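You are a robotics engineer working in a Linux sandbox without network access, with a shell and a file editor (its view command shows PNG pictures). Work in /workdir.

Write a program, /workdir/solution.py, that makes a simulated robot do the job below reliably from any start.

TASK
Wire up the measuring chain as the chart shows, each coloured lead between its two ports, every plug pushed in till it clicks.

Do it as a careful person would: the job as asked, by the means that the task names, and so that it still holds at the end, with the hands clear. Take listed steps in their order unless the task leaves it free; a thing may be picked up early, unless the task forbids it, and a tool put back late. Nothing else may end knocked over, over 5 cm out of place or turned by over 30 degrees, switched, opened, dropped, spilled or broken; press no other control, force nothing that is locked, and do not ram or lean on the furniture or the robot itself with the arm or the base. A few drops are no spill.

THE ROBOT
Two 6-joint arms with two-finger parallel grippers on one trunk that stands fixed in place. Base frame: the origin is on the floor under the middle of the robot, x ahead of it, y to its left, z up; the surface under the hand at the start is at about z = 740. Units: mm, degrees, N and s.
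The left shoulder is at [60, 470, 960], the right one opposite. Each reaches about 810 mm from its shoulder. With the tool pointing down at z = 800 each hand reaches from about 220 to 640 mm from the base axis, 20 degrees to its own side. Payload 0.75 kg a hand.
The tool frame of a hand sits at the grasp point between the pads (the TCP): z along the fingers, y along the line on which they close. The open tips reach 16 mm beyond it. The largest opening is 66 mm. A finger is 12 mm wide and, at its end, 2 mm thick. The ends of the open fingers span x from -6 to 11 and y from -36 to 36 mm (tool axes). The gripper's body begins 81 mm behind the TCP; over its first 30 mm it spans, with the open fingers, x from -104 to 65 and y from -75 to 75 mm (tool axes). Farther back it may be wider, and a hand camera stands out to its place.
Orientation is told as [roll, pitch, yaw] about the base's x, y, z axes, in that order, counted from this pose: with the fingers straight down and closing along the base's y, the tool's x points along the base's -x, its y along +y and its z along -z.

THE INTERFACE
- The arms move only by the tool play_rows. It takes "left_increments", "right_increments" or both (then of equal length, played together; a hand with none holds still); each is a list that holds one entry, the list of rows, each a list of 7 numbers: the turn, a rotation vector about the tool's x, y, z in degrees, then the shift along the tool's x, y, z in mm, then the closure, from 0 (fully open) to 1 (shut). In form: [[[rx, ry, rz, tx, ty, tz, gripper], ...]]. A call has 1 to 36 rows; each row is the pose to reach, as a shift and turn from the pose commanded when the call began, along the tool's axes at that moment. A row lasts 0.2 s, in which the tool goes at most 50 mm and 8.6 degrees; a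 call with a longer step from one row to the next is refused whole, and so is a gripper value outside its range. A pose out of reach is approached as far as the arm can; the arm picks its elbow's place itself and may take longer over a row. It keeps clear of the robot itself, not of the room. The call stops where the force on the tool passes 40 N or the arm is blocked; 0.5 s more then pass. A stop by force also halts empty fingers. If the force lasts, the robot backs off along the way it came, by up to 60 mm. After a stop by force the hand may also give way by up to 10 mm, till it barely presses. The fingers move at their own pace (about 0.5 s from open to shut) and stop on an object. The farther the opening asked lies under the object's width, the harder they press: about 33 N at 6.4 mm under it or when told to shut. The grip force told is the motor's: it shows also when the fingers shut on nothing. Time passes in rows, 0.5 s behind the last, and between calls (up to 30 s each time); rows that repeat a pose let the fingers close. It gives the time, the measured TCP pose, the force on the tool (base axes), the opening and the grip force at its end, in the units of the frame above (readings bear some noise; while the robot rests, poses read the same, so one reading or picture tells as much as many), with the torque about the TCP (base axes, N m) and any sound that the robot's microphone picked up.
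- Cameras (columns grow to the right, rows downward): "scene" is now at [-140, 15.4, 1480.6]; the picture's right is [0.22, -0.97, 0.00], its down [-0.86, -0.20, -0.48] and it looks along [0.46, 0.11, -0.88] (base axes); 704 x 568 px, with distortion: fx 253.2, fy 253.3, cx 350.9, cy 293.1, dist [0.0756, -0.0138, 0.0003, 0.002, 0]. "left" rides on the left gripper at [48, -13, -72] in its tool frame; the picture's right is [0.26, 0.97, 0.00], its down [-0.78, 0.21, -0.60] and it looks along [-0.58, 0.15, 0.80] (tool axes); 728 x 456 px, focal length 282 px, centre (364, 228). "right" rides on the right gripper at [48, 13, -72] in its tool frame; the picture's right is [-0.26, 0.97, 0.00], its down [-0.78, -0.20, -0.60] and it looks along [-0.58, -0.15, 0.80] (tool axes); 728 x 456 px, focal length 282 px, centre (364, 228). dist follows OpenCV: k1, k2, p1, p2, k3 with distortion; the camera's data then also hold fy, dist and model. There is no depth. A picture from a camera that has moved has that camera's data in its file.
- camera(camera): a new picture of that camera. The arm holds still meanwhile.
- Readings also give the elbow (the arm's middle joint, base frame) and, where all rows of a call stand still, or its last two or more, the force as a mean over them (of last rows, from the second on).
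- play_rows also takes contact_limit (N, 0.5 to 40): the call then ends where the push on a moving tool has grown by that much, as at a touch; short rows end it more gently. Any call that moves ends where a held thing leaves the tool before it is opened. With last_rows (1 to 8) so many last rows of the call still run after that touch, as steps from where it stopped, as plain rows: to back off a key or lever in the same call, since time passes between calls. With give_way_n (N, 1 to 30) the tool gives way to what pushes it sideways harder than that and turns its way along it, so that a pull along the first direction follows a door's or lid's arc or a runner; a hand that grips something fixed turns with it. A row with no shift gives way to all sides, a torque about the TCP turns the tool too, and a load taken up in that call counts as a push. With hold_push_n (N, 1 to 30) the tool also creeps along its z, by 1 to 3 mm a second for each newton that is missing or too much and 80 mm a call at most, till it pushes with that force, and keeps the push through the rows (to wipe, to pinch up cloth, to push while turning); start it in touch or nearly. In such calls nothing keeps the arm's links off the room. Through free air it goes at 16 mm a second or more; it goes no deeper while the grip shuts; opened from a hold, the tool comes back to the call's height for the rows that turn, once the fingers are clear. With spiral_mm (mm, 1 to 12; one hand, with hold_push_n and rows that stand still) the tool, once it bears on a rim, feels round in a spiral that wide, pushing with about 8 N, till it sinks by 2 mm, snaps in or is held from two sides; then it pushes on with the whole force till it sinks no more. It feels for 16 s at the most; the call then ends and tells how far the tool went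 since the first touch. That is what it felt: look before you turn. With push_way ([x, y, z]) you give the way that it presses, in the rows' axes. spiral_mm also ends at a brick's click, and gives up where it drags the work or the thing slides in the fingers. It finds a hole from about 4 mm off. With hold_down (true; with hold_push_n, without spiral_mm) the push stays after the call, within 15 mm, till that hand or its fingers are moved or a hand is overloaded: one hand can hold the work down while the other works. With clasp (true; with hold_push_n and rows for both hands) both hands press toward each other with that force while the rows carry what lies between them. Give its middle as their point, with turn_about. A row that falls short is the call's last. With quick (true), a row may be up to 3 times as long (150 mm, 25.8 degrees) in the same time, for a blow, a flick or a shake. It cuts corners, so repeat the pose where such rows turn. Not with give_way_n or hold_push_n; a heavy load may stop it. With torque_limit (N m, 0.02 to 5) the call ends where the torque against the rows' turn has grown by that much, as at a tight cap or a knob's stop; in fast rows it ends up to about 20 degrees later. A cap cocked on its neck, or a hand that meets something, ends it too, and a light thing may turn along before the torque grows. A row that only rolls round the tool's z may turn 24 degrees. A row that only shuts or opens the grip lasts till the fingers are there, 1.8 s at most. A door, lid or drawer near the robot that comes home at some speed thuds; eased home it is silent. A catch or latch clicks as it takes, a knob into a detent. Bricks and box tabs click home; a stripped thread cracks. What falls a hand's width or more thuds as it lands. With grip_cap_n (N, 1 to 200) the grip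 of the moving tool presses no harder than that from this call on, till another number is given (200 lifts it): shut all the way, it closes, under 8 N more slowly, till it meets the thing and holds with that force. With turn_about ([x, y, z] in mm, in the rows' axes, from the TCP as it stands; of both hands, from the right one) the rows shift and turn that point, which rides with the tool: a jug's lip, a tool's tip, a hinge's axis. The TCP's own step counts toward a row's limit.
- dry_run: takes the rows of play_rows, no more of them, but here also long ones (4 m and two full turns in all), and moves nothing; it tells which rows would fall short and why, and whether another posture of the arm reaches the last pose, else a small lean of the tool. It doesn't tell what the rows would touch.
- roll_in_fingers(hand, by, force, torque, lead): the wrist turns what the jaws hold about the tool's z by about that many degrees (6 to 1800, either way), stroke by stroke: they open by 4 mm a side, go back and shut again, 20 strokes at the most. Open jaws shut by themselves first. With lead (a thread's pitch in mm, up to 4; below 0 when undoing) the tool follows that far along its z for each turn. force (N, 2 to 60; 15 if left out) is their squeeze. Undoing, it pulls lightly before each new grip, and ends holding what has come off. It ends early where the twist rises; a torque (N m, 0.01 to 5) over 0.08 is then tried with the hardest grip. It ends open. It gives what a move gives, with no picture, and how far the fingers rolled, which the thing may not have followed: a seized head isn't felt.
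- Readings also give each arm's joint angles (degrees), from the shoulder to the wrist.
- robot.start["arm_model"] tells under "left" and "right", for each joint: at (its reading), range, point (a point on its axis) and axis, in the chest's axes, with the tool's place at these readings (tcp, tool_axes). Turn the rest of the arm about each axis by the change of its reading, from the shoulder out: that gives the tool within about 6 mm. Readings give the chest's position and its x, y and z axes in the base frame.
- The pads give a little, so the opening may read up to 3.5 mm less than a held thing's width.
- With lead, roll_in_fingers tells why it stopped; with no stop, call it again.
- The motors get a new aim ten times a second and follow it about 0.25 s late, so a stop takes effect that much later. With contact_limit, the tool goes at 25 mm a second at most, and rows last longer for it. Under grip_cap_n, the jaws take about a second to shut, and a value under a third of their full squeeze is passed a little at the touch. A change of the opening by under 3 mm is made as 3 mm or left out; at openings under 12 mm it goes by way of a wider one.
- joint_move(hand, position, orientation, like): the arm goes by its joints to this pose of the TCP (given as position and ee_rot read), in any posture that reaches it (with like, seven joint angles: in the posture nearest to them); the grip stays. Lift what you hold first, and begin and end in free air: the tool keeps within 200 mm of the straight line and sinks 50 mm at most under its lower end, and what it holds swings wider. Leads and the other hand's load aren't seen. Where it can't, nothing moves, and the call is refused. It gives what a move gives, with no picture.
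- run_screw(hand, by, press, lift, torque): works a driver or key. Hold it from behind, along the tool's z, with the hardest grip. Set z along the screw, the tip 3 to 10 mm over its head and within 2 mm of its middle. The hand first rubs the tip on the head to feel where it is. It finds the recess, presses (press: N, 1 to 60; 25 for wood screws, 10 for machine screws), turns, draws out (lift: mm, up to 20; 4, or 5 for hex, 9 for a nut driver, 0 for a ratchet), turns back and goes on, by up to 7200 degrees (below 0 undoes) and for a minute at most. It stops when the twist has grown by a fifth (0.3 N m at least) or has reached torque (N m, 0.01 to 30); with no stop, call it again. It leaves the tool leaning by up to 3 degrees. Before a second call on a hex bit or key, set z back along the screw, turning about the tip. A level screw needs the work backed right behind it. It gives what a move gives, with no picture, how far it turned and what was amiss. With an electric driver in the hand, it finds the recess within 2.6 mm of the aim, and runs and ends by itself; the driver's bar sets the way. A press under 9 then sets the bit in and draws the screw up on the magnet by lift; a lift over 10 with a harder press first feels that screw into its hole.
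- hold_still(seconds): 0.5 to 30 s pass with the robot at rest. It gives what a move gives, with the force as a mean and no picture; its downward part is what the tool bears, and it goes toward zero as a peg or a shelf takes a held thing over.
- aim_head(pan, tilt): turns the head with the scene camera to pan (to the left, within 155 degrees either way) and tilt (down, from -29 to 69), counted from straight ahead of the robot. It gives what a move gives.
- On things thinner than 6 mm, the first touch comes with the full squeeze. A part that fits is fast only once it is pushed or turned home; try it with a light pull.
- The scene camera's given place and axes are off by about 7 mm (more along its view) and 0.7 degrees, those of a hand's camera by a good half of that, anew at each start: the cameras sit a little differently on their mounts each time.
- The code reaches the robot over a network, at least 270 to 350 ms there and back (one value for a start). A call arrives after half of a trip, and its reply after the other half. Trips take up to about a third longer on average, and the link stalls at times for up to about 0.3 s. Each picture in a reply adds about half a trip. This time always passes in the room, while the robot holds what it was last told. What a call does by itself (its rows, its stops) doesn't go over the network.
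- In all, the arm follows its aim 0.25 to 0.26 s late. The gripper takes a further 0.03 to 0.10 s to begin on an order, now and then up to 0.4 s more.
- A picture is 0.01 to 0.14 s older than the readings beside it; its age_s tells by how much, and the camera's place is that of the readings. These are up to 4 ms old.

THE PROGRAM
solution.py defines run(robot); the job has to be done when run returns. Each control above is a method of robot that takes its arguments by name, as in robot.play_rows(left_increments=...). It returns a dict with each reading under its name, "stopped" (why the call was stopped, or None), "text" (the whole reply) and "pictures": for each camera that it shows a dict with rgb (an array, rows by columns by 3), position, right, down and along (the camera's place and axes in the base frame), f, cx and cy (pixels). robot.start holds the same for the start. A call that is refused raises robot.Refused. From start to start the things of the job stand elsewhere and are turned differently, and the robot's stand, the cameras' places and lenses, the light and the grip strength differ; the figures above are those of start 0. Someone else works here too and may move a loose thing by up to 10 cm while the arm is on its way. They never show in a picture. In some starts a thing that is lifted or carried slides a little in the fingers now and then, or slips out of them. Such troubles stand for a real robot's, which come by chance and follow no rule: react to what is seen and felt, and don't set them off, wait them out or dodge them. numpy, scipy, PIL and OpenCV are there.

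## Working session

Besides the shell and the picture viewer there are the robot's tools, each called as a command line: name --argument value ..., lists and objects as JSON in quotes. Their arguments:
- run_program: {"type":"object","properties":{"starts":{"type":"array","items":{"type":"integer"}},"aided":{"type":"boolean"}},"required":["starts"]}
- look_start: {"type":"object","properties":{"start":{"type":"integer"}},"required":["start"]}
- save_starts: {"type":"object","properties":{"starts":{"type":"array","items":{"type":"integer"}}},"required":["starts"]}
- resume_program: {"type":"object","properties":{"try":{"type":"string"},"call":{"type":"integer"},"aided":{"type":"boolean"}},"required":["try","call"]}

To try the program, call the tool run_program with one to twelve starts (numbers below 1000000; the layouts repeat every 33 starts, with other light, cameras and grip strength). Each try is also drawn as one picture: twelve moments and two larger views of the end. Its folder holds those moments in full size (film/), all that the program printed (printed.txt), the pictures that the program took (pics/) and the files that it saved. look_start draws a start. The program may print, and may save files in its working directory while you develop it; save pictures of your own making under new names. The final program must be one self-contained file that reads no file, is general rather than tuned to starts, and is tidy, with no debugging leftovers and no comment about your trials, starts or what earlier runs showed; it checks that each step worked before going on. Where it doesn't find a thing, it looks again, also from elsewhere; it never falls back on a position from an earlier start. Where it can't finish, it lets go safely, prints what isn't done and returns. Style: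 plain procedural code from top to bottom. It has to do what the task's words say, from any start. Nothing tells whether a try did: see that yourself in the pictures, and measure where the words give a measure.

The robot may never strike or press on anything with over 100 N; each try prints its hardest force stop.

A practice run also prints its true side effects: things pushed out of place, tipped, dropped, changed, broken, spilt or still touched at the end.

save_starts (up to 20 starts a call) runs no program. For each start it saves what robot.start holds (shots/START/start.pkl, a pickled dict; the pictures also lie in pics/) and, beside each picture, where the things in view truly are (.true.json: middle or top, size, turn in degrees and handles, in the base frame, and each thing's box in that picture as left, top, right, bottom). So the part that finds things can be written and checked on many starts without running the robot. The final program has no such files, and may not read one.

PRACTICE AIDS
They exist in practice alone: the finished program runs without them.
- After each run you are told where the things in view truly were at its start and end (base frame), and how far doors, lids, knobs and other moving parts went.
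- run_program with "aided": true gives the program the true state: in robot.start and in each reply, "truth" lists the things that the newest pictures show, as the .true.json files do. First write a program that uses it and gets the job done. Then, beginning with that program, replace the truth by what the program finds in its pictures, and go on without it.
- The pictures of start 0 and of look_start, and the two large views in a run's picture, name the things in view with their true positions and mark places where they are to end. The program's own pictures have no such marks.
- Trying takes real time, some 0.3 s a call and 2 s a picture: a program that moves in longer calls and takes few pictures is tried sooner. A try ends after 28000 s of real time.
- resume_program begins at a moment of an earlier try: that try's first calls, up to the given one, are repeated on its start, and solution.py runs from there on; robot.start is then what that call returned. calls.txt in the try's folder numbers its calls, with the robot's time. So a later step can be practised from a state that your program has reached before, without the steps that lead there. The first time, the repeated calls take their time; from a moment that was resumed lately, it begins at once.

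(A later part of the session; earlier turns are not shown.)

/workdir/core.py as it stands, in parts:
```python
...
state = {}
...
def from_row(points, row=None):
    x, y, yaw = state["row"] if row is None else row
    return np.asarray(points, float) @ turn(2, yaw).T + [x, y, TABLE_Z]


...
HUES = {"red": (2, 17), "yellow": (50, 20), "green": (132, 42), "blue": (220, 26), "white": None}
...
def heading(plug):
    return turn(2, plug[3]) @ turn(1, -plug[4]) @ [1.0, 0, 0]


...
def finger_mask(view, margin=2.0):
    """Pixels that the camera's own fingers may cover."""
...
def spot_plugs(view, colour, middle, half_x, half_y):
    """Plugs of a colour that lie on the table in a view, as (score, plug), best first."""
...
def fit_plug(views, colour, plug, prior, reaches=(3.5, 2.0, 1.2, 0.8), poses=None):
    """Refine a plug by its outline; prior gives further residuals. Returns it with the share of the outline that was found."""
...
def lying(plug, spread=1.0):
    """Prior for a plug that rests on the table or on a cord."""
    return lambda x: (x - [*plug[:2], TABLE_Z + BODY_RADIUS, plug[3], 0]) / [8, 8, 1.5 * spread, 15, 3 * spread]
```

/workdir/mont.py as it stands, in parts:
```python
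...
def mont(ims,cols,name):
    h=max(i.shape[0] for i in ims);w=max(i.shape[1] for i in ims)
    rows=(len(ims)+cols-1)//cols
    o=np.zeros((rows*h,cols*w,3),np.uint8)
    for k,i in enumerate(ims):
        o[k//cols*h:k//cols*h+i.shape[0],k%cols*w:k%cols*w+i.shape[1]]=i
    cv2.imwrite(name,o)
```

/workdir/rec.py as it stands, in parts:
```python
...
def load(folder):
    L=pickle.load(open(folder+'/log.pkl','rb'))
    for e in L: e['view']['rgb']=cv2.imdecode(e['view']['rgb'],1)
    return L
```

```bash
cd /workdir && cat src/30_row.py src/35_survey.py src/40_plugs.py
```

```text
# ---------------------------------------------------------------- the instruments and their ports

def hue_map(rgb, hue, width):
    """How well each pixel shows a strong colour of this hue, from 0 to 1."""
    hsv = cv2.cvtColor(rgb.astype(np.float32) / 255, cv2.COLOR_RGB2HSV)
    off = np.abs((hsv[..., 0] - hue + 180) % 360 - 180)
    return (np.clip(2 - 2 * off / width, 0, 1) * np.clip(hsv[..., 1] * 5 - 1.5, 0, 1) * (hsv[..., 2] > 0.08)).astype(np.float32)


def find_row(view):
    """Rough pose of the row from its orange and teal boxes in a scene view, and how well they fit."""
    maps = {"pulse limiter": hue_map(view["rgb"], 24, 18), "preamplifier": hue_map(view["rgb"], 187, 22)}
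    across = np.linspace(-54, 54, 7)
    inside = np.array([[0, y, z] for y in across for z in (5, 12, 20, 75)] + [[x, y, 82] for y in across for x in (30, 55)])
    outside = np.array([[-x, y, 0] for y in across for x in (5, 12, 20, 40)] + [[0, y, z] for y in (-76, -66, 66, 76) for z in (5, 20, 40)])
    best, fit = np.array([520.0, 0.0, 0.0]), 0.0
    for reach, step, yaws in ((200, 8, (-12, -6, 0, 6, 12)), (12, 1.5, (-3, 0, 3))):
        span = np.arange(-reach, reach + 1, step)
        shifts = np.array([[x, y, 0.0] for x in span for y in span])
        start, fit = best, -np.inf
        for yaw in yaws:
            score = -0.01 * abs(start[2] + yaw)
            for name, colour in maps.items():
                for points, weight in ((inside, 0.5), (outside, -0.5)):
                    placed = from_row(points + [0, BOX_Y[name], 0], start + [0, 0, yaw]) + shifts[:, None]
                    score = score + weight * sample(colour, project(view, placed)).mean(axis=1)
            if score.max() > fit:
                best, fit = start + shifts[score.argmax()] + [0, 0, yaw], score.max()
    return best, fit


def ring_response(patch, scale):
    """How much the surroundings of each pixel of a square-on patch look like a port's rings and dot."""
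    smooth = cv2.GaussianBlur(np.log(patch.astype(np.float32) + 25), (0, 0), 0.3 * scale)
    slope = (cv2.Sobel(smooth, -1, 1, 0) + 1j * cv2.Sobel(smooth, -1, 0, 1)) * scale / 8
    strength = np.sum(np.abs(slope) ** 2, axis=2)
    field = np.sum(slope ** 2, axis=2) / (strength + 0.05 * np.sqrt(strength) + 0.002)
    span = np.arange(-int(13 * scale), int(13 * scale) + 1) / scale
    offset = span[None, :] + 1j * span[:, None]
    parts = []
    for radii in ((3.3,), (7.5, 10.5)):
        weight = sum(np.exp(-0.5 * ((np.abs(offset) - r) / 0.7) ** 2) for r in radii)
        kernel = weight / weight.sum() * np.exp(2j * np.angle(offset))
        parts.append(cv2.filter2D(field.real.astype(np.float32), -1, kernel.real) + cv2.filter2D(field.imag.astype(np.float32), -1, kernel.imag))
    return np.sqrt(np.maximum(parts[0], 0) * np.maximum(parts[1], 0))


def find_rings(view, centre, half_width, half_height, scale):
    """Ports in a window on the front faces, as points of the row's frame, best first."""
    y, z = np.meshgrid(np.arange(-half_width, half_width, 1 / scale), np.arange(-half_height, half_height, 1 / scale))
    grid = centre + np.dstack([0 * y, y, z])
    response = ring_response(sample(view["rgb"], project(view, from_row(grid))), scale)
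    peaks = (response == cv2.dilate(response, np.ones((15, 15)))) & (response > 0.27)
    margin = int(10 * scale)
    found = []
    for i, j in np.argwhere(peaks[margin:-margin, margin:-margin]) + margin:
        shift = [(a - c) / (2 * (a - 2 * b + c) - 1e-9) for a, b, c in (response[i, j - 1:j + 2], response[i - 1:i + 2, j])]
        found.append((response[i, j], grid[i, j] + np.array([0, *shift]) / scale))
    return [point for _, point in sorted(found, key=lambda item: -item[0])]


def ports_in_sight(view):
    place = to_row(camera_pose(view)[0])
    pixels = project(view, from_row(PORTS))
    inside = np.all((pixels > 15) & (pixels < np.array(view["rgb"].shape[1::-1]) - 15), axis=1)
    distance = np.linalg.norm(PORTS - place, axis=1)
    return np.flatnonzero(inside & (distance < 380) & (-place[0] > 0.5 * distance))


def add_sighting(view, pairs):
    if pairs:
        numbers, points = zip(*pairs)
        state["sightings"].append({"camera": view["camera"], "joints": view["joints"], "f": view["f"], "dist": None, "centre": view["centre"],
                                   "ports": np.array(numbers), "pixels": project(view, from_row(points))})
    return len(pairs)


def sight_ports_roughly(view):
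    """Match the rings in a view with the ports while the arm's offsets are still unknown."""
    rings = np.array(find_rings(view, np.array([0, to_row(camera_pose(view)[0])[1], PORT_HEIGHT]), 260, 80, 2.0)[:12]).reshape(-1, 3)
    seen, model = rings[:, 1] + 1j * rings[:, 2], PORTS[:, 1] + 1j * PORTS[:, 2]
    best, best_score = [], 2.0
    for a, b in ((a, b) for a in seen for b in seen if b.real < a.real - 40):
        for i in np.flatnonzero(np.abs(model - a) < 65):
            for j in np.flatnonzero(np.abs(model[:] - b) < 65):
                gain = (model[j] - model[i]) / (b - a)
                if abs(gain - 1) > 0.25:
                    continue
                miss = np.abs((model[i] + gain * (seen - a))[:, None] - model)
                score = np.sum(np.maximum(1 - (miss.min(axis=1) / 5) ** 2, 0)) - abs(gain - 1)
                if score > best_score:
                    best_score, best = score, [(row.argmin(), ring) for row, ring in zip(miss, rings) if row.min() < 5]
    return add_sighting(view, best)


def sight_ports(view, reach):
    """Measure the ports of a view, each within reach of where it is expected."""
    pairs = []
    for number in ports_in_sight(view):
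        pairs += [(number, ring) for ring in find_rings(view, PORTS[number], reach + 12, reach + 12, 3.0)[:1]]
    return add_sighting(view, pairs)


ERROR_SPREAD = np.array([1.2, 0.6, 0.6, 3.5, 1.5, 3.5, 2.0, 2.0, 2.0, 0.3, 0.3, 0.3, 3.0, 3.0, 3.0])


def calibrate():
    """Fit the row's pose, the joints' offsets and the cameras' mounts to all sightings; returns the typical miss in pixels."""
    def misses(x):
        errors = dict(zip(HANDS, (x[3:18], x[18:])))
        return np.concatenate([np.zeros((0, 2))] + [project(s, from_row(PORTS[s["ports"]], x[:3]), camera_pose(s, errors[s["camera"]])) - s["pixels"]
                                                    for s in state["sightings"]])

    def residuals(x, weights):
        return np.concatenate([(misses(x) * weights).ravel(), (x[:3] - state["rough row"]) / [12, 12, 2], x[3:] / np.tile(ERROR_SPREAD, 2)])

    x = np.concatenate([state["row"]] + [state["errors"][hand] for hand in HANDS])
    for tolerance in (20.0, 3.0, 1.0):
        weights = 2 / np.sqrt(1 + np.sum(misses(x) ** 2, axis=1, keepdims=True) / tolerance ** 2)
        x = least_squares(residuals, x, args=(weights,), method="lm", max_nfev=60).x
    state["row"], state["errors"] = x[:3], dict(zip(HANDS, (x[3:18], x[18:])))
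    return float(np.median(np.linalg.norm(misses(x), axis=1)))


# Views for the left hand (the right one's are mirrored): distance from the faces, y, height, yaw, lean, roll.
FIRST_VIEWS = [(150, 300, 130, -10, 50, 0), (140, 200, 170, 10, 35, 0), (150, 120, 110, -10, 50, 0)]
SURVEY_VIEWS = [(150, 125, 80, -60, 15, 20), (120, 100, 110, -30, 0, 20), (65, 100, 110, -15, 45, 0), (70, 125, 65, 45, 15, -20),
                (150, 200, 170, 60, 45, 20), (120, 225, 140, 45, 0, 0), (65, 275, 110, 30, 45, 20), (70, 300, 65, -30, 15, 20),
                (120, 275, 140, -30, 45, -20), (65, 375, 140, 0, 30, 0)]


def survey_pose(hand, distance, y, height, yaw, lean, roll):
    side = SIDE[hand]
    pose = row_pose(-distance, side * y - state["row"][1], height, side * yaw, lean, side * roll)
    while not reachable(hand, pose) and abs(pose[1]) < 450:
        pose[1] += 15 * side
    return pose


def find_instruments():
    for pan, tilt in ((0, 50), (15, 42), (-15, 58)):
        state["reply"] = state["robot"].aim_head(pan=pan, tilt=tilt)
        row, fit = find_row(look("scene"))
        if fit > 0.5:
            state["row"] = state["rough row"] = row
            return True
    return False


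def survey(hand):
    """Learn where this hand and its camera truly are from pictures of the ports; tells whether that worked."""
    views = []
    for numbers in FIRST_VIEWS:
        move(hand, survey_pose(hand, *numbers), rest=3)
        views.append(look(hand))
    known = list(state["sightings"])
    if sum(sight_ports_roughly(view) > 0 for view in views) < 2:
        move(hand, parking_pose(hand))
        return False
    calibrate()
    for numbers in SURVEY_VIEWS:
        move(hand, survey_pose(hand, *numbers), rest=3)
        views.append(look(hand))
        sight_ports(views[-1], 12)
        calibrate()
    state["sightings"] = known
    count = sum(sight_ports(view, 3) for view in views)
    miss = calibrate()
    move(hand, parking_pose(hand))
    return count >= 20 and miss < 0.8


# ---------------------------------------------------------------- seeing plugs
# A plug is [x, y, z, yaw, pitch]: the middle of its coloured body and the way its pin points.

HUES = {"red": (2, 17), "yellow": (50, 20), "green": (132, 42), "blue": (220, 26), "white": None}
BODY_RADIUS, BODY_HALF, SLEEVE_END, PIN_END, CONE_END = 7.5, 9.5, 21.5, 29.5, -20.5


def heading(plug):
    return turn(2, plug[3]) @ turn(1, -plug[4]) @ [1.0, 0, 0]


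def make_plug(place, way):
    return np.array([*place, np.degrees(np.arctan2(way[1], way[0])), np.degrees(np.arcsin(np.clip(way[2], -1, 1)))])


def finger_mask(view, margin=2.0):
    """Pixels that the camera's own fingers may cover."""
    mask = np.zeros(view["rgb"].shape[:2], np.uint8)
    if view["camera"] != "scene":
        for side in (1, -1):
            for piece in (FINGER[:8], FINGER[4:12]):
                grown = piece + margin * np.sign(piece - piece.mean(axis=0))
                corners = (grown + [0, view["opening"] / 2, 0]) * [1, side, 1]
                pixels = project(view, corners, camera_on_tool(view["camera"]))
                cv2.fillConvexPoly(mask, cv2.convexHull(np.clip(pixels, -3000, 3000).astype(np.int32)), 1)
    return mask


def open_table(view):
    """Pixels that show the table in front of the row, or what lies on it."""
    if "table" not in view:
        x, y = np.meshgrid(np.arange(-270.0, -2, 6), np.arange(-540.0, 560, 6))
        points = from_row(np.dstack([x, y, 0 * x]))
        mask = np.zeros(view["rgb"].shape[:2], np.uint8)
        pixels = project(view, points)
        quads = np.stack([pixels[:-1, :-1], pixels[1:, :-1], pixels[1:, 1:], pixels[:-1, 1:]], axis=2).reshape(-1, 4, 2)
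        for quad in quads[np.all(np.abs(quads - view["centre"]) < 600, axis=(1, 2))]:
            cv2.fillConvexPoly(mask, quad.round().astype(np.int32), 1)
        view["table"] = mask & (1 - finger_mask(view))
    return view["table"]


def balanced(view):
    """The picture, scaled so that the table is grey with the value 1."""
    if "balanced" not in view:
        pixels = view["rgb"][open_table(view) > 0]
        if len(pixels) > 3000:
            state["grey"][view["camera"]] = np.median(pixels, axis=0) + 1.0
        view["balanced"] = (view["rgb"] / state["grey"].get(view["camera"], np.full(3, 90.0))).astype(np.float32)
    return view["balanced"]


def colour_strength(image, colour):
    """Rises with the share of the lead's colour in a pixel of a balanced picture."""
    high, low = image.max(axis=-1), image.min(axis=-1)
    if HUES[colour] is None:
        return np.maximum(low - 1.5 * (high - low), 0)
    hue, width = HUES[colour]
    off = np.abs((cv2.cvtColor(image, cv2.COLOR_RGB2HSV)[..., 0] - hue + 180) % 360 - 180)
    return (high - low) * np.clip(2.5 - 2.5 * off / width, 0, 1)


def colour_share(image, colour, scale):
    """From 0 to 1: whether a pixel of a balanced top view shows the lead."""
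    strength = colour_strength(image, colour)
    if HUES[colour] is not None:
        return np.clip((strength / (image.max(axis=-1) + 0.15) - 0.22) / 0.2, 0, 1)
    size = int(36 * scale) | 1
    ground = cv2.medianBlur(np.clip(image.mean(axis=-1) * 80, 0, 255).astype(np.uint8), size) / np.float32(80)
    return np.clip((strength / np.maximum(ground, 0.6) - 1.25) / 0.35, 0, 1)


def top_view(view, middle, half_x, half_y, height=BODY_RADIUS):
    """A view laid flat over the table at 1 mm a pixel: the points, the balanced colours and where they are valid."""
    x, y = np.meshgrid(np.arange(-half_x, half_x + 1.0), np.arange(-half_y, half_y + 1.0))
    points = np.dstack([x + middle[0], y + middle[1], 0 * x + TABLE_Z + height])
    place, axes = camera_pose(view)
    pixels = project(view, points)
    sight = points - place
    steep = -sight[..., 2] > 0.4 * np.linalg.norm(sight, axis=-1)
    free = sample((1 - finger_mask(view)).astype(np.float32), pixels) > 0.99
    return points, sample(balanced(view), pixels), free & steep & (to_row(points)[..., 0] < -7)


def plug_templates(yaw):
    """Weights on a top view for the body, the cone with the cord, the flanks and the sleeve."""
    x, y = np.meshgrid(np.arange(-34.0, 35), np.arange(-34.0, 35))
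    along = x * np.cos(np.radians(yaw)) + y * np.sin(np.radians(yaw))
    aside = np.abs(y * np.cos(np.radians(yaw)) - x * np.sin(np.radians(yaw)))
    parts = [(np.abs(along) < 8) & (aside < 6.5), (along < -10) & (along > -25) & (aside < 2.5),
             ((np.abs(along) < 10) & (aside > 10.5) & (aside < 14)) | ((along < -15) & (along > -25) & (aside > 7.5) & (aside < 12)),
             (along > 13.5) & (along < 26) & (aside < 7)]
    return [part.astype(np.float32) / part.sum() for part in parts]


def spot_plugs(view, colour, middle, half_x, half_y):
    """Plugs of a colour that lie on the table in a view, as (score, plug), best first."""
    points, image, valid = top_view(view, middle, half_x, half_y)
    share = (colour_share(image, colour, 1.0) * valid).astype(np.float32)
    thick = cv2.blur(share, (11, 11)) * (cv2.blur(valid.astype(np.float32), (21, 21)) > 0.9)
    padded, seen = np.pad(share, 46), np.pad(valid.astype(np.float32), 46)
    found = []
    while thick.max() > 0.6 and len(found) < 8:
        i, j = np.unravel_index(thick.argmax(), thick.shape)
        cv2.circle(thick, (int(j), int(i)), 13, 0, -1)
        window, best = padded[i:i + 93, j:j + 93], (-1.0, None)
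        for yaw in range(0, 360, 10):
            body, cone, flanks, sleeve = plug_templates(yaw)
            score = cv2.matchTemplate(window, body + 0.5 * cone - 0.6 * flanks - 0.5 * sleeve, cv2.TM_CCORR) - 0.5
            score -= 0.5 * (1 - cv2.matchTemplate(seen[i:i + 93, j:j + 93], sleeve, cv2.TM_CCORR))
            k, m = np.unravel_index(score.argmax(), score.shape)
            if score[k, m] > best[0]:
                best = (float(score[k, m]), np.array([*(points[i, j] + [m - 12, k - 12, 0]), yaw, 0.0]))
        found.append(best)
    kept = []
    for score, plug in sorted(found, key=lambda item: -item[0]):
        if score > 0.45 and all(np.linalg.norm(plug[:3] - other[:3]) > 13 for _, other in kept):
            kept.append((score, plug))
    return kept


def outline(plug, eye, from_behind):
    """Points on the edge of a plug's coloured part as seen from eye, and points just inside of them."""
    way = heading(plug)
    toward = eye - plug[:3]
    near = toward - way * (toward @ way)
    distance = np.linalg.norm(near)
    near /= distance
    side = np.cross(way, near)
    limit = np.degrees(np.arccos(min(BODY_RADIUS / distance, 0.9)))
    rows = [(s, BODY_RADIUS, a * limit, 0, -1) for s in (-7.5, -4.5, -1.5, 1.5, 4.5, 7.5) for a in (1, -1)]
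    rows += [(BODY_HALF, BODY_RADIUS, a, -1, 0) for a in np.linspace(-60, 60, 9)]
    if from_behind:
        rows += [(-BODY_HALF - 0.3, BODY_RADIUS - 0.4, a * b, 0, -1) for b in (100, 110, 120) for a in (1, -1)]
    else:
        rows += [(-BODY_HALF, BODY_RADIUS - 0.3, a * b, 1, 0) for b in (50, 60, 70) for a in (1, -1)]
    rows += [(s, np.interp(s, (CONE_END, -BODY_HALF), (3.1, 5.2)), a * 92, 0, -1) for s in (-16.5, -18, -19.5) for a in (1, -1)]
    s, r, angle, ds, dr = np.array(rows).T[:, :, None]
    out = np.cos(np.radians(angle)) * near + np.sin(np.radians(angle)) * side
    along = np.where(ds * ds + (s < -BODY_HALF) * (s > -11) > 0, np.cross(way, out), way)
    points = plug[:3] + s * way + r * out
    return points, points + 0.5 * along, points + 0.5 * (ds * way + dr * out)


def edge_matches(view, pose, colour, plug, reach):
    """Where the picture shows the outline's edges: normals, their offsets along these, weights."""
    from_behind = (pose[0] - plug[:3]) @ heading(plug) < -BODY_HALF
    pixels, ahead, inner = (project(view, points, pose) for points in outline(plug, pose[0], from_behind))
    normals = unit(ahead - pixels)[:, ::-1] * [1, -1]
    normals *= np.sign(np.sum(normals * (pixels - inner), axis=1, keepdims=True))
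    span = max(reach * view["f"] / np.linalg.norm(pose[0] - plug[:3]), 1.5)
    steps = np.arange(-span - 3, span + 3.01, 0.25)
    tangents = normals[:, ::-1] * [1, -1]
    lines = pixels[:, None] + steps[:, None] * normals[:, None]
    profile = colour_strength(sum(sample(balanced(view), lines + k * tangents[:, None]) for k in (-1, 0, 1)) / 3, colour)
    profile = cv2.GaussianBlur(profile, (0, 1), 2.5)
    fall = (profile[:, :-8] - profile[:, 8:])[:, 8:-8]
    best = np.argmax(fall * (1 - 0.4 * (steps[12:-12] / span) ** 2), axis=1)
    index = np.arange(len(best))
    inside, outside = profile[index, best + 2], profile[index, best + 22]
    clear = (inside - outside > 0.3 * inside + 0.08) & (best > 0) & (best < fall.shape[1] - 1)
    clear &= np.all((lines[index, best + 12] > 4) & (lines[index, best + 12] < 2 * view["centre"] - 4), axis=1)
    hidden = sample(finger_mask(view, 0.3).astype(np.float32), lines[index, best + 18]) > 0.5
    return from_behind, normals, np.sum(normals * pixels, axis=1) + steps[best + 12], (clear & ~hidden) * 1.0


def fit_plug(views, colour, plug, prior, reaches=(3.5, 2.0, 1.2, 0.8), poses=None):
    """Refine a plug by its outline; prior gives further residuals. Returns it with the share of the outline that was found."""
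    poses = [camera_pose(view) for view in views] if poses is None else poses

    def misses(x, matches):
        return np.concatenate([np.sum(project(view, outline(x, pose[0], behind)[0], pose) * normals, axis=1) - offsets
                               for view, pose, (behind, normals, offsets, _) in zip(views, poses, matches)])

    for reach in reaches:
        matches = [edge_matches(view, pose, colour, plug, reach) for view, pose in zip(views, poses)]
        found = weights = np.concatenate([match[3] for match in matches])
        for _ in range(2):
            plug = least_squares(lambda x: np.concatenate([misses(x, matches) * weights / 0.7, prior(x)]), plug, method="lm", max_nfev=30).x
            weights = found / np.sqrt(1 + (misses(plug, matches) / max(0.7, 0.6 * reach)) ** 2)
    return plug, float(np.mean(found * (np.abs(misses(plug, matches)) < 1.3)))


def lying(plug, spread=1.0):
    """Prior for a plug that rests on the table or on a cord."""
    return lambda x: (x - [*plug[:2], TABLE_Z + BODY_RADIUS, plug[3], 0]) / [8, 8, 1.5 * spread, 15, 3 * spread]
```

```bash
cd /workdir && cat solution.py rec.py t2.py mont.py build.sh
```

```text
import sys; sys.path.insert(0,'/workdir')
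import core,rec
from core import *
def run(robot):
    robot,last,save=rec.install(vars(core),robot)
    begin(robot)
    for h in HANDS: move(h,parking_pose(h))
    print(find_instruments(),state['row'])
    for h in HANDS:
        print(survey(h),state['row'],state['errors'][h],[len(s['ports']) for s in state['sightings']],calibrate(),state['reply']['time'])
    last['tag']='over'
    for h in HANDS:
        for x,y,z,l in((-150,380,260,0),(-150,120,260,0),(-230,120,240,-15),(-230,380,240,-15)):
            move(h,survey_pose(h,-x,y,z,0,l,0));core.look(h)
        move(h,parking_pose(h))
    last['tag']='hand'
    move('right',[330,-110,860,90,54,0])
    move('left',[330,110,850,90,0,0]);core.look('right')
    move('left',[330,110,850,0,0,0]);core.look('right')
    set_grip('left',25);core.look('right')
    move('left',[330,110,850,-90,0,0]);core.look('right')
    save()
# development recorder: keeps every view with the calibration and the truth
import pickle,copy,cv2,numpy as np,time
def install(core,robot,save_rgb=True):
    np.set_printoptions(suppress=True,linewidth=190,precision=2)
    log=[];look=core['look'];state=core['state'];last={}
    class R:
        Refused=robot.Refused;start=robot.start;n=0
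        def __getattr__(s,k):
            def f(**kw):
                r=getattr(robot,k)(**kw);R.n+=1
                if 'truth' in r: last['truth']=r['truth']
                return r
            return f
    def look2(c):
        v=look(c);w=dict(v);w['rgb']=cv2.imencode('.png',v['rgb'],[cv2.IMWRITE_PNG_COMPRESSION,1])[1]
        log.append(dict(view=w,call=R.n,tag=last.get('tag'),truth=last.get('truth'),reply={k:x for k,x in state['reply'].items() if k not in('pictures','truth')},
            state=copy.deepcopy({k:x for k,x in state.items() if k not in('robot','reply','sightings') and 'view' not in k})))
        return v
    core['look']=look2
    def save(): pickle.dump(log,open('log.pkl','wb'));pickle.dump({k:x for k,x in state.items() if k not in('robot','reply')},open('state.pkl','wb'))
    return R(),last,save
def load(folder):
    L=pickle.load(open(folder+'/log.pkl','rb'))
    for e in L: e['view']['rgb']=cv2.imdecode(e['view']['rgb'],1)
    return L
import rec,core,sys,time
from core import *
from mont import mont
np.set_printoptions(suppress=True,linewidth=190,precision=1)
ims=[];E=[]
for s in(0,22,24,10):
    L=rec.load(f'runs/007_start{s}');state.update(L[-1]['state']);state['grey']={}
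    T={(t['name'].split()[0],tuple(t['centre'])) for e in L for t in e['truth'] or [] if 'plug' in t['name']}
    got=set();t=time.time()
    for e in [e for e in L if e['tag']=='over']:
        v=e['view']
        for col in HUES:
            for sc,p in spot_plugs(v,col,from_row([-150,0,0]),150,560):
                q,ql=fit_plug([v],col,p,lying(p))
                c=q[:3]+4.5*heading(q);d,k=min((np.linalg.norm(c-k[1]),k) for k in T if k[0]==col)
                if d<8: got.add(k);E.append([*(c-k[1]),sc,ql,q[3]-p[3],q[4]])
                else: print(s,'false',col,round(sc,2),q,ql)
    print(s,len(got),len(T),T-got,time.time()-t)
    v=L[-6]['view'];im=v['rgb'][...,::-1].copy();im[cv2.morphologyEx(finger_mask(v,0),cv2.MORPH_GRADIENT,np.ones((2,2)))>0]=(0,255,255);ims.append(im)
np.set_printoptions(precision=2);print(np.percentile(E,[0,10,50,90,100],axis=0))
mont(ims,2,'v/a.png')
import cv2,sys,numpy as np
def mont(ims,cols,name):
    h=max(i.shape[0] for i in ims);w=max(i.shape[1] for i in ims)
    rows=(len(ims)+cols-1)//cols
    o=np.zeros((rows*h,cols*w,3),np.uint8)
    for k,i in enumerate(ims):
        o[k//cols*h:k//cols*h+i.shape[0],k%cols*w:k%cols*w+i.shape[1]]=i
    cv2.imwrite(name,o)
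cat src/[0-9]*.py > core.py
```

```bash
cd /workdir && sed -i 's|return \[part.astype(np.float32) / part.sum() for part in parts\]|return [(part / part.sum()).astype(np.float32) for part in parts]|' src/40_plugs.py && sh build.sh && python3 t2.py
```

```text
0 false red 0.64 [240.6 135.2 747.4  -6.2   0.8] 0.3939393939393939
0 false red 0.64 [227.9 134.9 747.4 193.7   0.4] 0.36363636363636365
0 false red 0.59 [258.4 145.6 747.1 255.7  -0.3] 0.5151515151515151
0 false green 0.52 [416.9 338.6 747.2 294.7   0.9] 0.48484848484848486
0 false green 0.49 [407.5 316.5 747.2 254.2   0.7] 0.5151515151515151
0 false blue 0.54 [247.8 -69.9 747.4 308.6  -0.6] 0.42424242424242425
0 false blue 0.49 [227.5 -48.7 747.5 267.3   0. ] 0.42424242424242425
0 false blue 0.48 [239.5  68.4 747.2 293.7  -1. ] 0.45454545454545453
0 false red 0.77 [231.2 332.3 747.7 255.3  -2.2] 0.696969696969697
0 false red 0.54 [266.2 215.2 747.2  88.7   1.5] 0.5151515151515151
0 false red 0.51 [236.5 282.  747.1 263.3   2.9] 0.5757575757575758
0 false red 0.51 [248.2 235.5 747.2 266.5   2.4] 0.5757575757575758
0 false green 0.67 [409.7 347.2 747.5 249.4  -3.6] 0.6363636363636364
0 false green 0.6 [426.3 116.6 747.4 268.5   1.2] 0.5454545454545454
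0 false blue 0.52 [300.2 -64.1 747.5 281.3  -0.2] 0.48484848484848486
0 false blue 0.51 [277.8  41.  747.2 257.5   1.5] 0.5151515151515151
0 false white 0.53 [ 397.4 -157.   747.8  273.2    0. ] 0.45454545454545453
0 false red 0.93 [239.1 352.2 747.5  79.5   0.1] 0.5454545454545454
0 false red 0.81 [238.8 331.1 747.1 274.2   4.9] 0.7272727272727273
0 false red 0.61 [260.6 147.5 747.3 262.    1.4] 0.5757575757575758
0 false red 0.6 [268.7 172.1 747.2 279.5   2.4] 0.5454545454545454
0 false green 0.61 [425.1 115.8 747.5 269.    1.4] 0.5454545454545454
0 false blue 0.66 [292.2 -82.3 747.5 265.    0.2] 0.45454545454545453
0 false white 0.49 [ 391.2 -140.1  747.5  265.6   -0.3] 0.45454545454545453
0 false red 0.5 [235.1 295.7 747.4 267.3  -0.2] 0.48484848484848486
0 false green 0.53 [417.7 337.8 747.5 296.1   0.1] 0.42424242424242425
0 false green 0.47 [407.  312.9 747.2 254.1   0.3] 0.5151515151515151
0 false yellow 0.74 [ 245.8 -174.   747.4  266.5    1. ] 0.6060606060606061
0 false yellow 0.63 [ 345.7 -307.9  747.2  281.4    1.7] 0.5454545454545454
0 false yellow 0.55 [ 341.9 -271.4  747.2   90.8    1.2] 0.48484848484848486
0 false yellow 0.48 [ 333.  -247.6  747.3  305.8    0.8] 0.5454545454545454
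0 false blue 0.59 [ 259.4 -106.   747.   312.4    4.4] 0.5151515151515151
0 false blue 0.53 [239.9 -95.  747.1 278.6   4.1] 0.5454545454545454
0 false blue 0.52 [240.1  32.2 747.2  74.9   0.1] 0.36363636363636365
0 false blue 0.48 [225.2 -58.9 747.5 121.7  -0. ] 0.42424242424242425
0 false yellow 0.78 [ 327.1 -314.9  747.3  230.5   -1.4] 0.48484848484848486
0 false yellow 0.73 [ 342.8 -304.2  747.4   55.3    1.4] 0.45454545454545453
0 false yellow 0.67 [ 343.5 -281.7  747.2   84.6    3.8] 0.6363636363636364
0 false green 0.57 [360.8  89.7 747.  279.3   2.6] 0.5151515151515151
0 false green 0.45 [427.7 117.9 747.3 271.7   1.3] 0.5757575757575758
0 false blue 0.56 [292.4 -83.5 747.2 262.3   3.1] 0.5151515151515151
0 false blue 0.56 [237.1 -86.3 747.1 282.    1.3] 0.5454545454545454
0 false blue 0.49 [299.4 -40.8 747.4 290.3   0.9] 0.5454545454545454
0 false blue 0.47 [297.6 -22.4 747.3 292.3   1.3] 0.5454545454545454
0 false blue 0.46 [276.5  30.2 747.2 257.4   2.5] 0.5757575757575758
0 false white 0.69 [ 386.  -106.   747.5  260.7   -0.4] 0.6363636363636364
0 false white 0.46 [ 388.5 -131.9  747.4  265.    -0.3] 0.48484848484848486
0 false yellow 0.65 [ 251.8 -175.2  747.5  312.2    0.2] 0.5454545454545454
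0 false yellow 0.58 [ 293.2 -187.   747.1  134.1    3.1] 0.5757575757575758
0 false yellow 0.49 [ 257.8 -191.7  747.5  299.4    0.2] 0.45454545454545453
0 false green 0.63 [362.8  89.2 747.  283.5   2.1] 0.5151515151515151
0 false green 0.53 [428.9 119.1 747.3 270.4   2.1] 0.5757575757575758
0 false green 0.49 [346.2 112.7 747.  144.3   1.7] 0.5757575757575758
0 false green 0.47 [418.6 180.4 746.8 249.5   1. ] 0.5757575757575758
0 false blue 0.69 [274.7  74.3 747.4 233.9   0.3] 0.6666666666666666
0 false blue 0.54 [298.8 -63.  747.3 281.6   1.6] 0.5757575757575758
0 false blue 0.51 [275.6  35.1 747.  120.6   2.4] 0.5454545454545454
0 false blue 0.5 [299.6 -37.9 747.6  74.5   0.2] 0.45454545454545453
0 false blue 0.47 [295.7  -8.9 747.4 296.2   1.5] 0.5757575757575758
0 false blue 0.46 [226.3  22.5 747.2 242.6   3.1] 0.5757575757575758
0 false white 0.55 [ 390.6 -145.2  747.1  259.6    0.5] 0.5454545454545454
0 false white 0.46 [ 399.9 -174.2  747.1  138.5    2.9] 0.5757575757575758
0 false yellow 0.66 [ 344.7 -308.4  747.2  281.     2.5] 0.5757575757575758
0 false yellow 0.6 [ 344.  -283.7  747.3  300.3    1.2] 0.5757575757575758
0 false yellow 0.55 [ 277.5 -317.8  747.1  140.6    2.1] 0.5151515151515151
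0 false yellow 0.53 [ 327.8 -235.8  747.3  309.3    1.2] 0.5757575757575758
0 false yellow 0.53 [ 265.3 -290.2  747.2  268.9    2.2] 0.5757575757575758
0 false white 0.48 [ 425.9 -200.7  747.4   94.4    0.1] 0.6363636363636364
0 false white 0.45 [ 405.6 -188.9  747.1  270.9    1.3] 0.5454545454545454
0 false white 0.45 [ 376.3 -298.1  747.3  289.5    0.1] 0.3939393939393939
0 10 10 set() 19.84643292427063
22 false red 1.0 [419.6 328.4 747.2 117.2   2.1] 1.0
22 false red 0.79 [400.4 263.4 747.   82.    3.2] 0.8181818181818182
22 false red 0.58 [395.5 129.6 747.4  24.7   0.8] 0.36363636363636365
22 false green 0.52 [468.  202.8 747.2  82.4   3.1] 0.5757575757575758
22 false red 1.0 [381.4 307.9 746.6 117.    0.8] 1.0
22 false red 0.99 [420.6 327.4 746.8 117.9   1.2] 1.0
22 false red 0.77 [401.2 259.3 747.2  78.8  -0.1] 0.696969696969697
22 false red 0.74 [394.  234.3 747.2 247.3   1.7] 0.8484848484848485
22 false green 1.0 [421.4 248.5 746.7  88.5   0.2] 1.0
22 false green 0.89 [465.  247.4 746.8  88.8   0.4] 1.0
22 false red 0.78 [399.2 256.9 747.   73.5  -0.3] 0.8181818181818182
22 false red 0.76 [392.3 234.2 747.3 247.5   0.7] 0.8484848484848485
22 false red 0.54 [396.2 125.8 747.4 256.7   1.2] 0.42424242424242425
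22 false red 0.54 [407.4 172.1 747.4 288.5   0.5] 0.48484848484848486
22 false green 1.0 [420.9 248.2 746.7  88.5   0.5] 1.0
22 false green 1.0 [464.7 247.5 746.7  89.5   0.7] 1.0
22 false green 0.46 [456.8 190.1 747.2 251.8   2.1] 0.5757575757575758
22 false red 0.99 [419.8 328.7 747.2 116.7   1.6] 1.0
22 false red 0.57 [428.4 307.4 747.2 304.7   0.4] 0.42424242424242425
22 false red 0.82 [371.1 100.8 746.9 306.6   3.1] 0.5151515151515151
22 false red 0.73 [400.8 252.4 747.8  66.   -0.3] 0.6060606060606061
22 false red 0.72 [391.7 219.2 747.1 264.1   1.7] 0.696969696969697
22 false red 0.55 [406.9 167.3 747.  284.    4. ] 0.5757575757575758
22 false yellow 0.53 [ 282.1 -497.1  747.3  252.6    0.4] 0.3333333333333333
22 false yellow 0.45 [ 290.  -374.8  747.2  252.9    1.2] 0.5151515151515151
22 false green 0.95 [464.4 247.2 746.6  83.8  -3.1] 1.0
22 false green 0.92 [420.4 248.2 746.6  83.3  -3. ] 1.0
22 false green 0.82 [418.7 242.1 747.7 256.4  -1.8] 0.6666666666666666
22 false green 0.82 [462.4 239.9 747.7 259.6  -0.1] 0.7272727272727273
22 false blue 0.56 [ 419.7 -255.6  747.4  308.3    0.9] 0.5454545454545454
22 false blue 0.51 [ 390.2 -225.   747.3  139.3    0.5] 0.5757575757575758
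22 false blue 0.51 [ 379.2 -189.7  747.5  319.3    0.8] 0.5757575757575758
22 false red 0.93 [389.6 225.1 747.  256.6   1.4] 0.9393939393939394
22 false red 0.82 [380.8 305.4 746.9 113.3  -1.5] 1.0
22 false red 0.73 [363.8 111.4 747.1 301.8   2.8] 0.6060606060606061
22 false red 0.7 [391.6 290.4 747.4 318.9   3.2] 0.5757575757575758
22 false yellow 0.51 [ 266.8 -371.4  747.3  261.4   -0.2] 0.48484848484848486
22 false green 0.49 [472.2   1.6 747.4 263.4   1.8] 0.6060606060606061
22 false green 0.49 [408.2 -16.4 747.2 286.2   1.5] 0.5757575757575758
22 false green 0.47 [388.9  21.6 747.2 261.4   2.4] 0.6060606060606061
22 false green 0.46 [480.6  36.  747.5 285.5   0.9] 0.5757575757575758
22 false blue 0.59 [ 400.9 -297.8  747.2  225.6    1.1] 0.5151515151515151
22 false blue 0.56 [ 422.4 -260.6  747.6  305.1    0.1] 0.42424242424242425
22 false blue 0.5 [ 390.1 -216.5  747.2  131.7    0.8] 0.5151515151515151
22 false yellow 0.67 [ 285.5 -488.3  747.4   44.8    2.7] 0.45454545454545453
22 false green 0.51 [385.9  33.8 747.2 121.6   1.6] 0.5454545454545454
22 false green 0.5 [479.6  78.9 747.5 292.5   1.6] 0.6060606060606061
22 false green 0.48 [480.2  33.4 747.4 283.8   1.8] 0.5757575757575758
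22 false green 0.48 [402.3 -12.  747.2 278.    1.4] 0.5757575757575758
22 false blue 0.54 [ 340.9 -141.4  747.3  268.4    0.9] 0.5151515151515151
22 false blue 0.48 [ 348.1 -158.5  747.2  277.9    1.9] 0.5454545454545454
22 false white 0.52 [ 206.6 -457.3  747.    90.     0.2] 0.42424242424242425
22 false yellow 0.61 [ 270.3 -507.8  747.4  234.1    0.5] 0.36363636363636365
22 false yellow 0.51 [ 289.6 -378.4  747.2  251.2    1.6] 0.5454545454545454
22 false blue 0.62 [ 418.1 -251.7  747.4  312.     1.6] 0.5454545454545454
22 false blue 0.58 [ 376.9 -299.4  747.1  310.6    1.4] 0.5454545454545454
22 false blue 0.52 [ 399.4 -293.4  747.5   11.6   -0.3] 0.6666666666666666
22 false blue 0.51 [ 352.4 -281.5  747.1  156.2    2.4] 0.5757575757575758
22 false blue 0.46 [ 343.2 -271.9  747.1  282.1    2. ] 0.5151515151515151
22 8 10 {('red', (411.0, 337.0, 747.0)), ('green', (459.0, 258.0, 747.0))} 18.11343789100647
24 false red 0.57 [392.8  32.7 747.3 300.9   0. ] 0.48484848484848486
24 false red 0.56 [377.2 -24.9 747.4   8.9   0.8] 0.3939393939393939
24 false red 0.55 [395.1   4.4 747.3  68.6   1.5] 0.42424242424242425
24 false blue 0.56 [ 455.9 -137.5  747.5  266.6    0.2] 0.36363636363636365
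24 false red 0.49 [332.1 128.4 747.2 131.7   1.4] 0.5757575757575758
24 false red 0.46 [386.1  53.1 747.3 313.8   0.2] 0.48484848484848486
24 false green 0.69 [396.4 249.3 747.4 240.7   0.6] 0.696969696969697
24 false blue 0.55 [ 412.5 -157.4  747.2  304.3    1.5] 0.42424242424242425
24 false blue 0.47 [ 384.7 -115.4  747.3  123.3    0.1] 0.30303030303030304
24 false red 0.57 [391.8  39.1 747.  304.4   4.5] 0.5757575757575758
24 false red 0.53 [395.   -0.7 747.3 278.5   2.3] 0.45454545454545453
24 false red 0.53 [348.7 -30.3 747.4 312.2   0.7] 0.3939393939393939
24 false red 0.49 [373.2 -29.4 747.2   2.    1. ] 0.3939393939393939
24 false yellow 0.63 [ 235.5 -409.8  747.4  233.5    0.2] 0.24242424242424243
24 false green 0.46 [435.7 213.5 747.4 240.7   0.2] 0.42424242424242425
24 false blue 0.52 [438.2  -1.1 747.1 251.8   2.5] 0.5757575757575758
24 false blue 0.52 [ 456.4 -136.4  747.4  267.4    0.9] 0.45454545454545453
24 false red 0.85 [321.9 168.6 747.5 269.4  -2. ] 0.6060606060606061
24 false red 0.58 [332.4 124.8 746.9 269.2   4.7] 0.5454545454545454
24 false red 0.46 [299.7 127.2 747.1 298.7   5.5] 0.5757575757575758
24 false yellow 0.69 [ 229.4 -416.   747.6  232.7    0.1] 0.3939393939393939
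24 false yellow 0.51 [ 253.3 -264.   747.2  263.5    0.2] 0.45454545454545453
24 false yellow 0.47 [ 218.4 -302.3  747.2  220.2    0.3] 0.45454545454545453
24 false yellow 0.46 [ 239.5 -290.9  747.2   41.5    2.6] 0.5757575757575758
24 false blue 0.56 [ 455.7 -136.5  747.5  268.1    1. ] 0.45454545454545453
24 false blue 0.53 [ 461.8 -113.8  747.3   70.5    0.8] 0.48484848484848486
24 false blue 0.51 [ 403.  -148.3  747.2  291.3    0.6] 0.48484848484848486
24 false blue 0.47 [ 461.2 -100.1  747.2   77.9    1.9] 0.5151515151515151
24 false yellow 0.59 [ 227.8 -416.5  747.4  224.3    0.7] 0.3939393939393939
24 false yellow 0.57 [ 294.3 -255.2  747.2   83.3    0.5] 0.45454545454545453
24 false white 0.49 [ 212.2 -595.6  747.3   99.     2. ] 0.48484848484848486
24 false white 0.48 [ 479.6 -445.4  747.5  256.4    0.5] 0.36363636363636365
24 10 10 set() 14.752625703811646
10 false red 0.46 [393.2 363.8 747.3 239.5   0.7] 0.5151515151515151
10 false green 0.53 [514.6 158.  747.2  60.1   4.5] 0.5757575757575758
10 false green 0.53 [469.6 140.5 747.2  48.    4.1] 0.5151515151515151
10 false red 0.71 [367.8 402.  747.5 274.2  -1.4] 0.696969696969697
10 false red 0.71 [408.9 389.8 747.6 267.   -3.1] 0.7575757575757576
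10 false red 0.53 [324.1 206.1 747.1 327.9   3.4] 0.48484848484848486
10 false red 0.45 [355.3 363.2 747.1 262.7   3.7] 0.5454545454545454
10 false green 0.48 [472.3 147.2 747.3 284.5   1.3] 0.5454545454545454
10 false blue 0.62 [507.9 -74.8 747.3  46.5   2.1] 0.5151515151515151
10 false blue 0.49 [ 421.1 -159.3  747.5  237.5    0.2] 0.48484848484848486
10 false red 0.69 [368.  403.3 747.7 271.2  -3.1] 0.696969696969697
10 false red 0.57 [310.  211.7 747.4 167.8   0.7] 0.45454545454545453
10 false red 0.49 [354.5 215.8 747.2  21.5   0.7] 0.5151515151515151
10 false green 0.52 [514.8 158.5 747.5 284.5   0.6] 0.48484848484848486
10 false blue 0.59 [ 401.  -168.7  747.4   -4.6    0.9] 0.3939393939393939
10 false blue 0.56 [ 383.2 -109.4  747.    57.6    3.8] 0.48484848484848486
10 false blue 0.55 [ 384.9 -169.7  747.4  195.     0.7] 0.3333333333333333
10 false blue 0.53 [ 365.8 -129.9  747.2  222.3    1.5] 0.45454545454545453
10 false red 0.49 [391.5 360.2 747.3 237.9   1.3] 0.5757575757575758
10 false red 0.47 [358.6 375.8 747.2 259.3   1.1] 0.5454545454545454
10 false green 0.48 [397.4  97.4 747.1  72.    3.2] 0.48484848484848486
10 false yellow 0.65 [ 467.6 -361.5  747.4   65.2    0.1] 0.6060606060606061
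10 false yellow 0.63 [ 379.2 -236.9  747.2  277.2    3.4] 0.42424242424242425
10 false yellow 0.53 [ 455.3 -320.6  747.2  316.7    1.4] 0.6666666666666666
10 false yellow 0.47 [ 393.9 -259.5  747.1  290.     3. ] 0.5454545454545454
10 false yellow 0.47 [ 436.4 -293.6  747.1  112.9    3. ] 0.5454545454545454
10 false green 0.45 [518.2 -14.  747.2 224.3   0.1] 0.36363636363636365
10 false blue 0.74 [502.1 -46.9 747.5 258.5  -2.1] 0.6666666666666666
10 false blue 0.47 [ 414.5 -170.5  747.3   18.1    0. ] 0.42424242424242425
10 false blue 0.46 [ 425.7 -118.4  747.3   -6.9   -0. ] 0.30303030303030304
10 false yellow 0.75 [ 448.4 -375.7  747.2  213.2   -0.2] 0.5454545454545454
10 false yellow 0.74 [ 464.2 -370.7  747.3   39.5    2.2] 0.5454545454545454
10 false yellow 0.7 [ 437.5 -387.7  747.5  207.1    0.6] 0.36363636363636365
10 false green 0.77 [463.6 172.4 747.5 259.4  -0.6] 0.6363636363636364
10 false green 0.48 [523.6  68.9 747.3 338.3   1.7] 0.5151515151515151
10 false blue 0.55 [510.  -69.3 747.5 281.9   0.6] 0.42424242424242425
10 false blue 0.49 [ 419.1 -164.1  747.3   18.7    1.1] 0.5151515151515151
10 false blue 0.62 [510.2 -67.4 747.4 283.8   1. ] 0.5454545454545454
10 false blue 0.57 [468.2 -75.5 747.3 286.8   0.9] 0.5151515151515151
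10 false blue 0.49 [ 419.  -163.1  747.2   21.4    1. ] 0.5454545454545454
10 false yellow 0.72 [ 467.  -360.2  747.1   68.4    1.9] 0.6666666666666666
10 false yellow 0.62 [ 367.  -208.8  747.3  102.    -0.4] 0.5454545454545454
10 false yellow 0.57 [ 456.  -322.7  747.1  316.1    1.2] 0.696969696969697
10 false blue 0.49 [ 406.8 -105.9  747.7   37.8    0.2] 0.30303030303030304
10 false blue 0.47 [ 378.5 -176.6  747.1  309.3    2.3] 0.45454545454545453
10 false blue 0.47 [ 370.5 -160.7  747.5  128.8   -0. ] 0.5454545454545454
10 10 10 set() 16.55015802383423
[[ -7.71  -5.73  -1.65   0.58   0.55 -10.22  -2.97]
 [ -4.5   -4.25  -0.63   0.89   0.88  -3.58  -0.77]
 [  2.04  -2.06   0.2    0.99   1.     0.87   1.49]
 [  4.87   0.19   0.47   1.     1.     4.54   2.87]
 [  6.34   1.12   0.69   1.     1.     9.58   5.21]]
```

```bash
cd /workdir && cat > t2.py <<'E'
import rec,core,sys,time
from core import *
from mont import mont
np.set_printoptions(suppress=True,linewidth=190,precision=1)
ims=[];E=[]
for s in(0,22):
    L=rec.load(f'runs/007_start{s}');state.update(L[-1]['state']);state['grey']={}
    T={(t['name'].split()[0],tuple(t['centre'])) for e in L for t in e['truth'] or [] if 'plug' in t['name']}
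    got=set();t=time.time()
    for n,e in enumerate([e for e in L if e['tag']=='over']):
        v=e['view']
        for col in HUES:
            for sc,p in spot_plugs(v,col,from_row([-150,0,0]),150,560):
                if sc<0.85: continue
                q,ql=fit_plug([v],col,p,lying(p))
                if ql<0.85: continue
                c=q[:3]+4.5*heading(q);d,k=min((np.linalg.norm(c-k[1]),k) for k in T if k[0]==col)
                print(s,n,col,round(sc,2),round(ql,2),q,c-k[1])
    if s==22:
      for k in (-12,-11,-10,-9):
        v=L[k]['view'];im=v['rgb'][...,::-1].copy();im[cv2.morphologyEx(finger_mask(v,0),cv2.MORPH_GRADIENT,np.ones((2,2)))>0]=(0,255,255);ims.append(im)
mont(ims,2,'v/a.png')
E
python3 t2.py
```

```text
0 0 red 1.0 1.0 [231.9 344.3 747.4  98.3   0.9] [-4.7 -0.3  0.4]
0 0 green 1.0 1.0 [368.2 360.9 747.3  91.8   0.4] [-6.   0.4  0.4]
0 0 green 0.99 1.0 [411.9 362.7 747.3  92.2   0.7] [-6.3  0.1  0.4]
0 0 blue 1.0 0.97 [236.   89.6 747.3  92.2   1.4] [-4.1 -0.9  0.5]
0 1 red 1.0 1.0 [232.9 343.6 746.8  98.   -0.8] [-3.8 -1.  -0.2]
0 1 green 0.97 1.0 [369.6 359.6 746.8  89.5  -1. ] [-4.3 -0.9 -0.3]
0 1 green 0.88 1.0 [413.5 361.  746.8  90.6  -0.6] [-4.5 -1.5 -0.2]
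0 1 blue 1.0 1.0 [236.3  88.3 747.3  92.3   1.6] [-3.8 -2.2  0.4]
0 1 blue 1.0 1.0 [280.4  90.4 747.2  93.1   1.2] [-3.8 -2.1  0.3]
0 1 white 0.96 0.88 [ 352.3 -104.5  747.4  100.5   -0.4] [-2.5 -1.1  0.4]
0 1 white 0.94 0.88 [388.  -95.2 747.4 102.    0.1] [-3.  -0.8  0.4]
0 2 blue 0.99 0.97 [238.7  88.7 746.6  90.8   4.1] [-1.4 -1.9 -0. ]
0 2 blue 0.98 1.0 [280.5  90.3 747.3  93.3   1. ] [-3.8 -2.2  0.3]
0 3 red 1.0 1.0 [188.8 337.8 747.6  97.5   1.1] [-4.7 -0.8  0.7]
0 3 red 1.0 1.0 [232.1 344.1 747.5  97.8   0.8] [-4.5 -0.5  0.6]
0 3 green 1.0 1.0 [368.5 360.7 747.3  92.6   1.1] [-5.7  0.1  0.4]
0 3 green 0.98 1.0 [412.1 361.9 747.3  90.5   0.2] [-5.9 -0.6  0.3]
0 4 yellow 1.0 1.0 [ 245.2 -164.2  746.6  107.1   -0.9] [-3.2 -3.9 -0.4]
0 5 yellow 1.0 1.0 [ 244.2 -161.1  747.2  108.5    2.4] [-4.3 -0.8  0.4]
0 5 yellow 0.98 1.0 [ 286.7 -148.9  747.3  111.1    2. ] [-5.  -0.7  0.5]
0 5 white 0.92 0.97 [386.4 -95.  747.3 105.9   0.9] [-4.9 -0.7  0.3]
0 5 white 0.89 1.0 [ 350.7 -104.4  747.3  102.9    0.5] [-4.3 -1.   0.3]
0 6 yellow 0.98 1.0 [ 244.  -161.1  747.2  108.3    1.9] [-4.5 -0.8  0.4]
0 6 yellow 0.9 1.0 [ 286.6 -148.7  747.3  110.9    1.5] [-5.  -0.5  0.5]
0 6 white 0.92 1.0 [387.  -94.6 747.2 105.7   0.6] [-4.2 -0.2  0.3]
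0 6 white 0.91 0.97 [ 351.5 -104.   747.1  102.3    0.5] [-3.5 -0.6  0.2]
22 0 red 1.0 1.0 [380.3 308.8 747.3 116.9   1.9] [ 6.3 -4.1  0.4]
22 0 red 1.0 1.0 [419.6 328.4 747.2 117.2   2.1] [ 6.6 -4.6  0.3]
22 0 green 1.0 1.0 [420.5 250.1 747.   90.4   3. ] [ 5.4 -3.4  0.3]
22 1 red 1.0 1.0 [381.4 307.9 746.6 117.    0.8] [ 7.3 -5.1 -0.3]
22 1 red 0.99 1.0 [420.6 327.4 746.8 117.9   1.2] [ 7.5 -5.6 -0.2]
22 1 green 1.0 1.0 [421.4 248.5 746.7  88.5   0.2] [ 6.5 -5.  -0.2]
22 1 green 0.89 1.0 [465.  247.4 746.8  88.8   0.4] [ 6.1 -6.2 -0.1]
22 1 white 0.95 0.88 [ 404.3 -161.7  747.3   70.9    1.3] [ 0.7 -2.4 -0.6]
22 1 white 0.95 0.88 [ 449.2 -178.2  747.2   71.     2.3] [ 0.7 -3.   0.4]
22 2 green 1.0 1.0 [420.9 248.2 746.7  88.5   0.5] [ 6.  -5.3 -0.3]
22 2 green 1.0 1.0 [464.7 247.5 746.7  89.5   0.7] [ 5.8 -6.  -0.2]
22 2 blue 0.99 0.97 [ 297.8 -142.8  747.1  116.5    2. ] [ 1.8 -0.8  0.3]
22 3 red 0.99 1.0 [419.8 328.7 747.2 116.7   1.6] [ 6.8 -4.3  0.3]
22 4 yellow 0.98 1.0 [ 297.7 -336.2  746.7   86.1    5.2] [-1.  -3.8  0.1]
22 4 yellow 0.96 0.97 [ 277.3 -328.2  746.8   73.6    3.8] [-0.5 -3.9  0.1]
22 4 green 0.95 1.0 [464.4 247.2 746.6  83.8  -3.1] [ 5.8 -6.3 -0.6]
22 4 green 0.92 1.0 [420.4 248.2 746.6  83.3  -3. ] [ 6.  -5.3 -0.6]
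22 4 blue 1.0 1.0 [ 298.  -146.1  746.4  116.7   -0.8] [ 2.  -4.1 -0.6]
22 4 blue 1.0 1.0 [ 335.9 -120.   746.6  115.7   -0.6] [ 2.  -5.  -0.5]
22 4 white 1.0 1.0 [ 403.8 -164.4  747.1   69.5   -0.8] [ 0.3 -5.2 -0.9]
22 5 red 0.93 0.94 [389.6 225.1 747.  256.6   1.4] [ 16.5 -96.3   0.1]
22 5 yellow 0.93 1.0 [ 297.5 -336.   747.1   86.1    2.1] [-1.2 -3.5  0.3]
22 5 yellow 0.92 1.0 [ 277.1 -327.7  747.2   73.6    2. ] [-0.7 -3.4  0.3]
22 5 blue 1.0 1.0 [ 297.7 -145.5  747.   117.1    2.4] [ 1.6 -3.5  0.2]
22 5 blue 1.0 1.0 [ 335.4 -119.4  747.   116.2    1.9] [ 1.5 -4.3  0.2]
22 5 white 0.98 1.0 [ 404.  -163.9  747.1   71.6    2.3] [ 0.4 -4.6 -0.7]
22 5 white 0.85 1.0 [ 449.  -180.9  747.1   69.6    1.5] [ 0.6 -5.7  0.2]
22 6 yellow 0.89 0.97 [ 276.6 -327.9  747.4   72.5   -0.5] [-1.1 -3.6  0.4]
22 6 yellow 0.89 0.94 [ 297.2 -336.6  747.3   84.3   -0. ] [-1.3 -4.1  0.3]
22 6 blue 1.0 1.0 [ 297.4 -145.4  747.1  117.3    2.1] [ 1.4 -3.4  0.3]
22 6 blue 1.0 1.0 [ 335.3 -119.2  747.1  116.7    1.7] [ 1.3 -4.2  0.2]
22 6 white 0.95 1.0 [ 448.9 -180.9  747.1   70.5    1.3] [ 0.4 -5.6  0.2]
22 6 white 0.94 1.0 [ 404.  -163.8  747.3   71.8    1.1] [ 0.4 -4.5 -0.7]
22 7 yellow 0.94 1.0 [ 297.5 -336.6  747.    86.2    1.9] [-1.2 -4.1  0.1]
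22 7 yellow 0.93 1.0 [ 277.2 -328.6  747.    74.1    1.5] [-0.6 -4.3  0.1]
```

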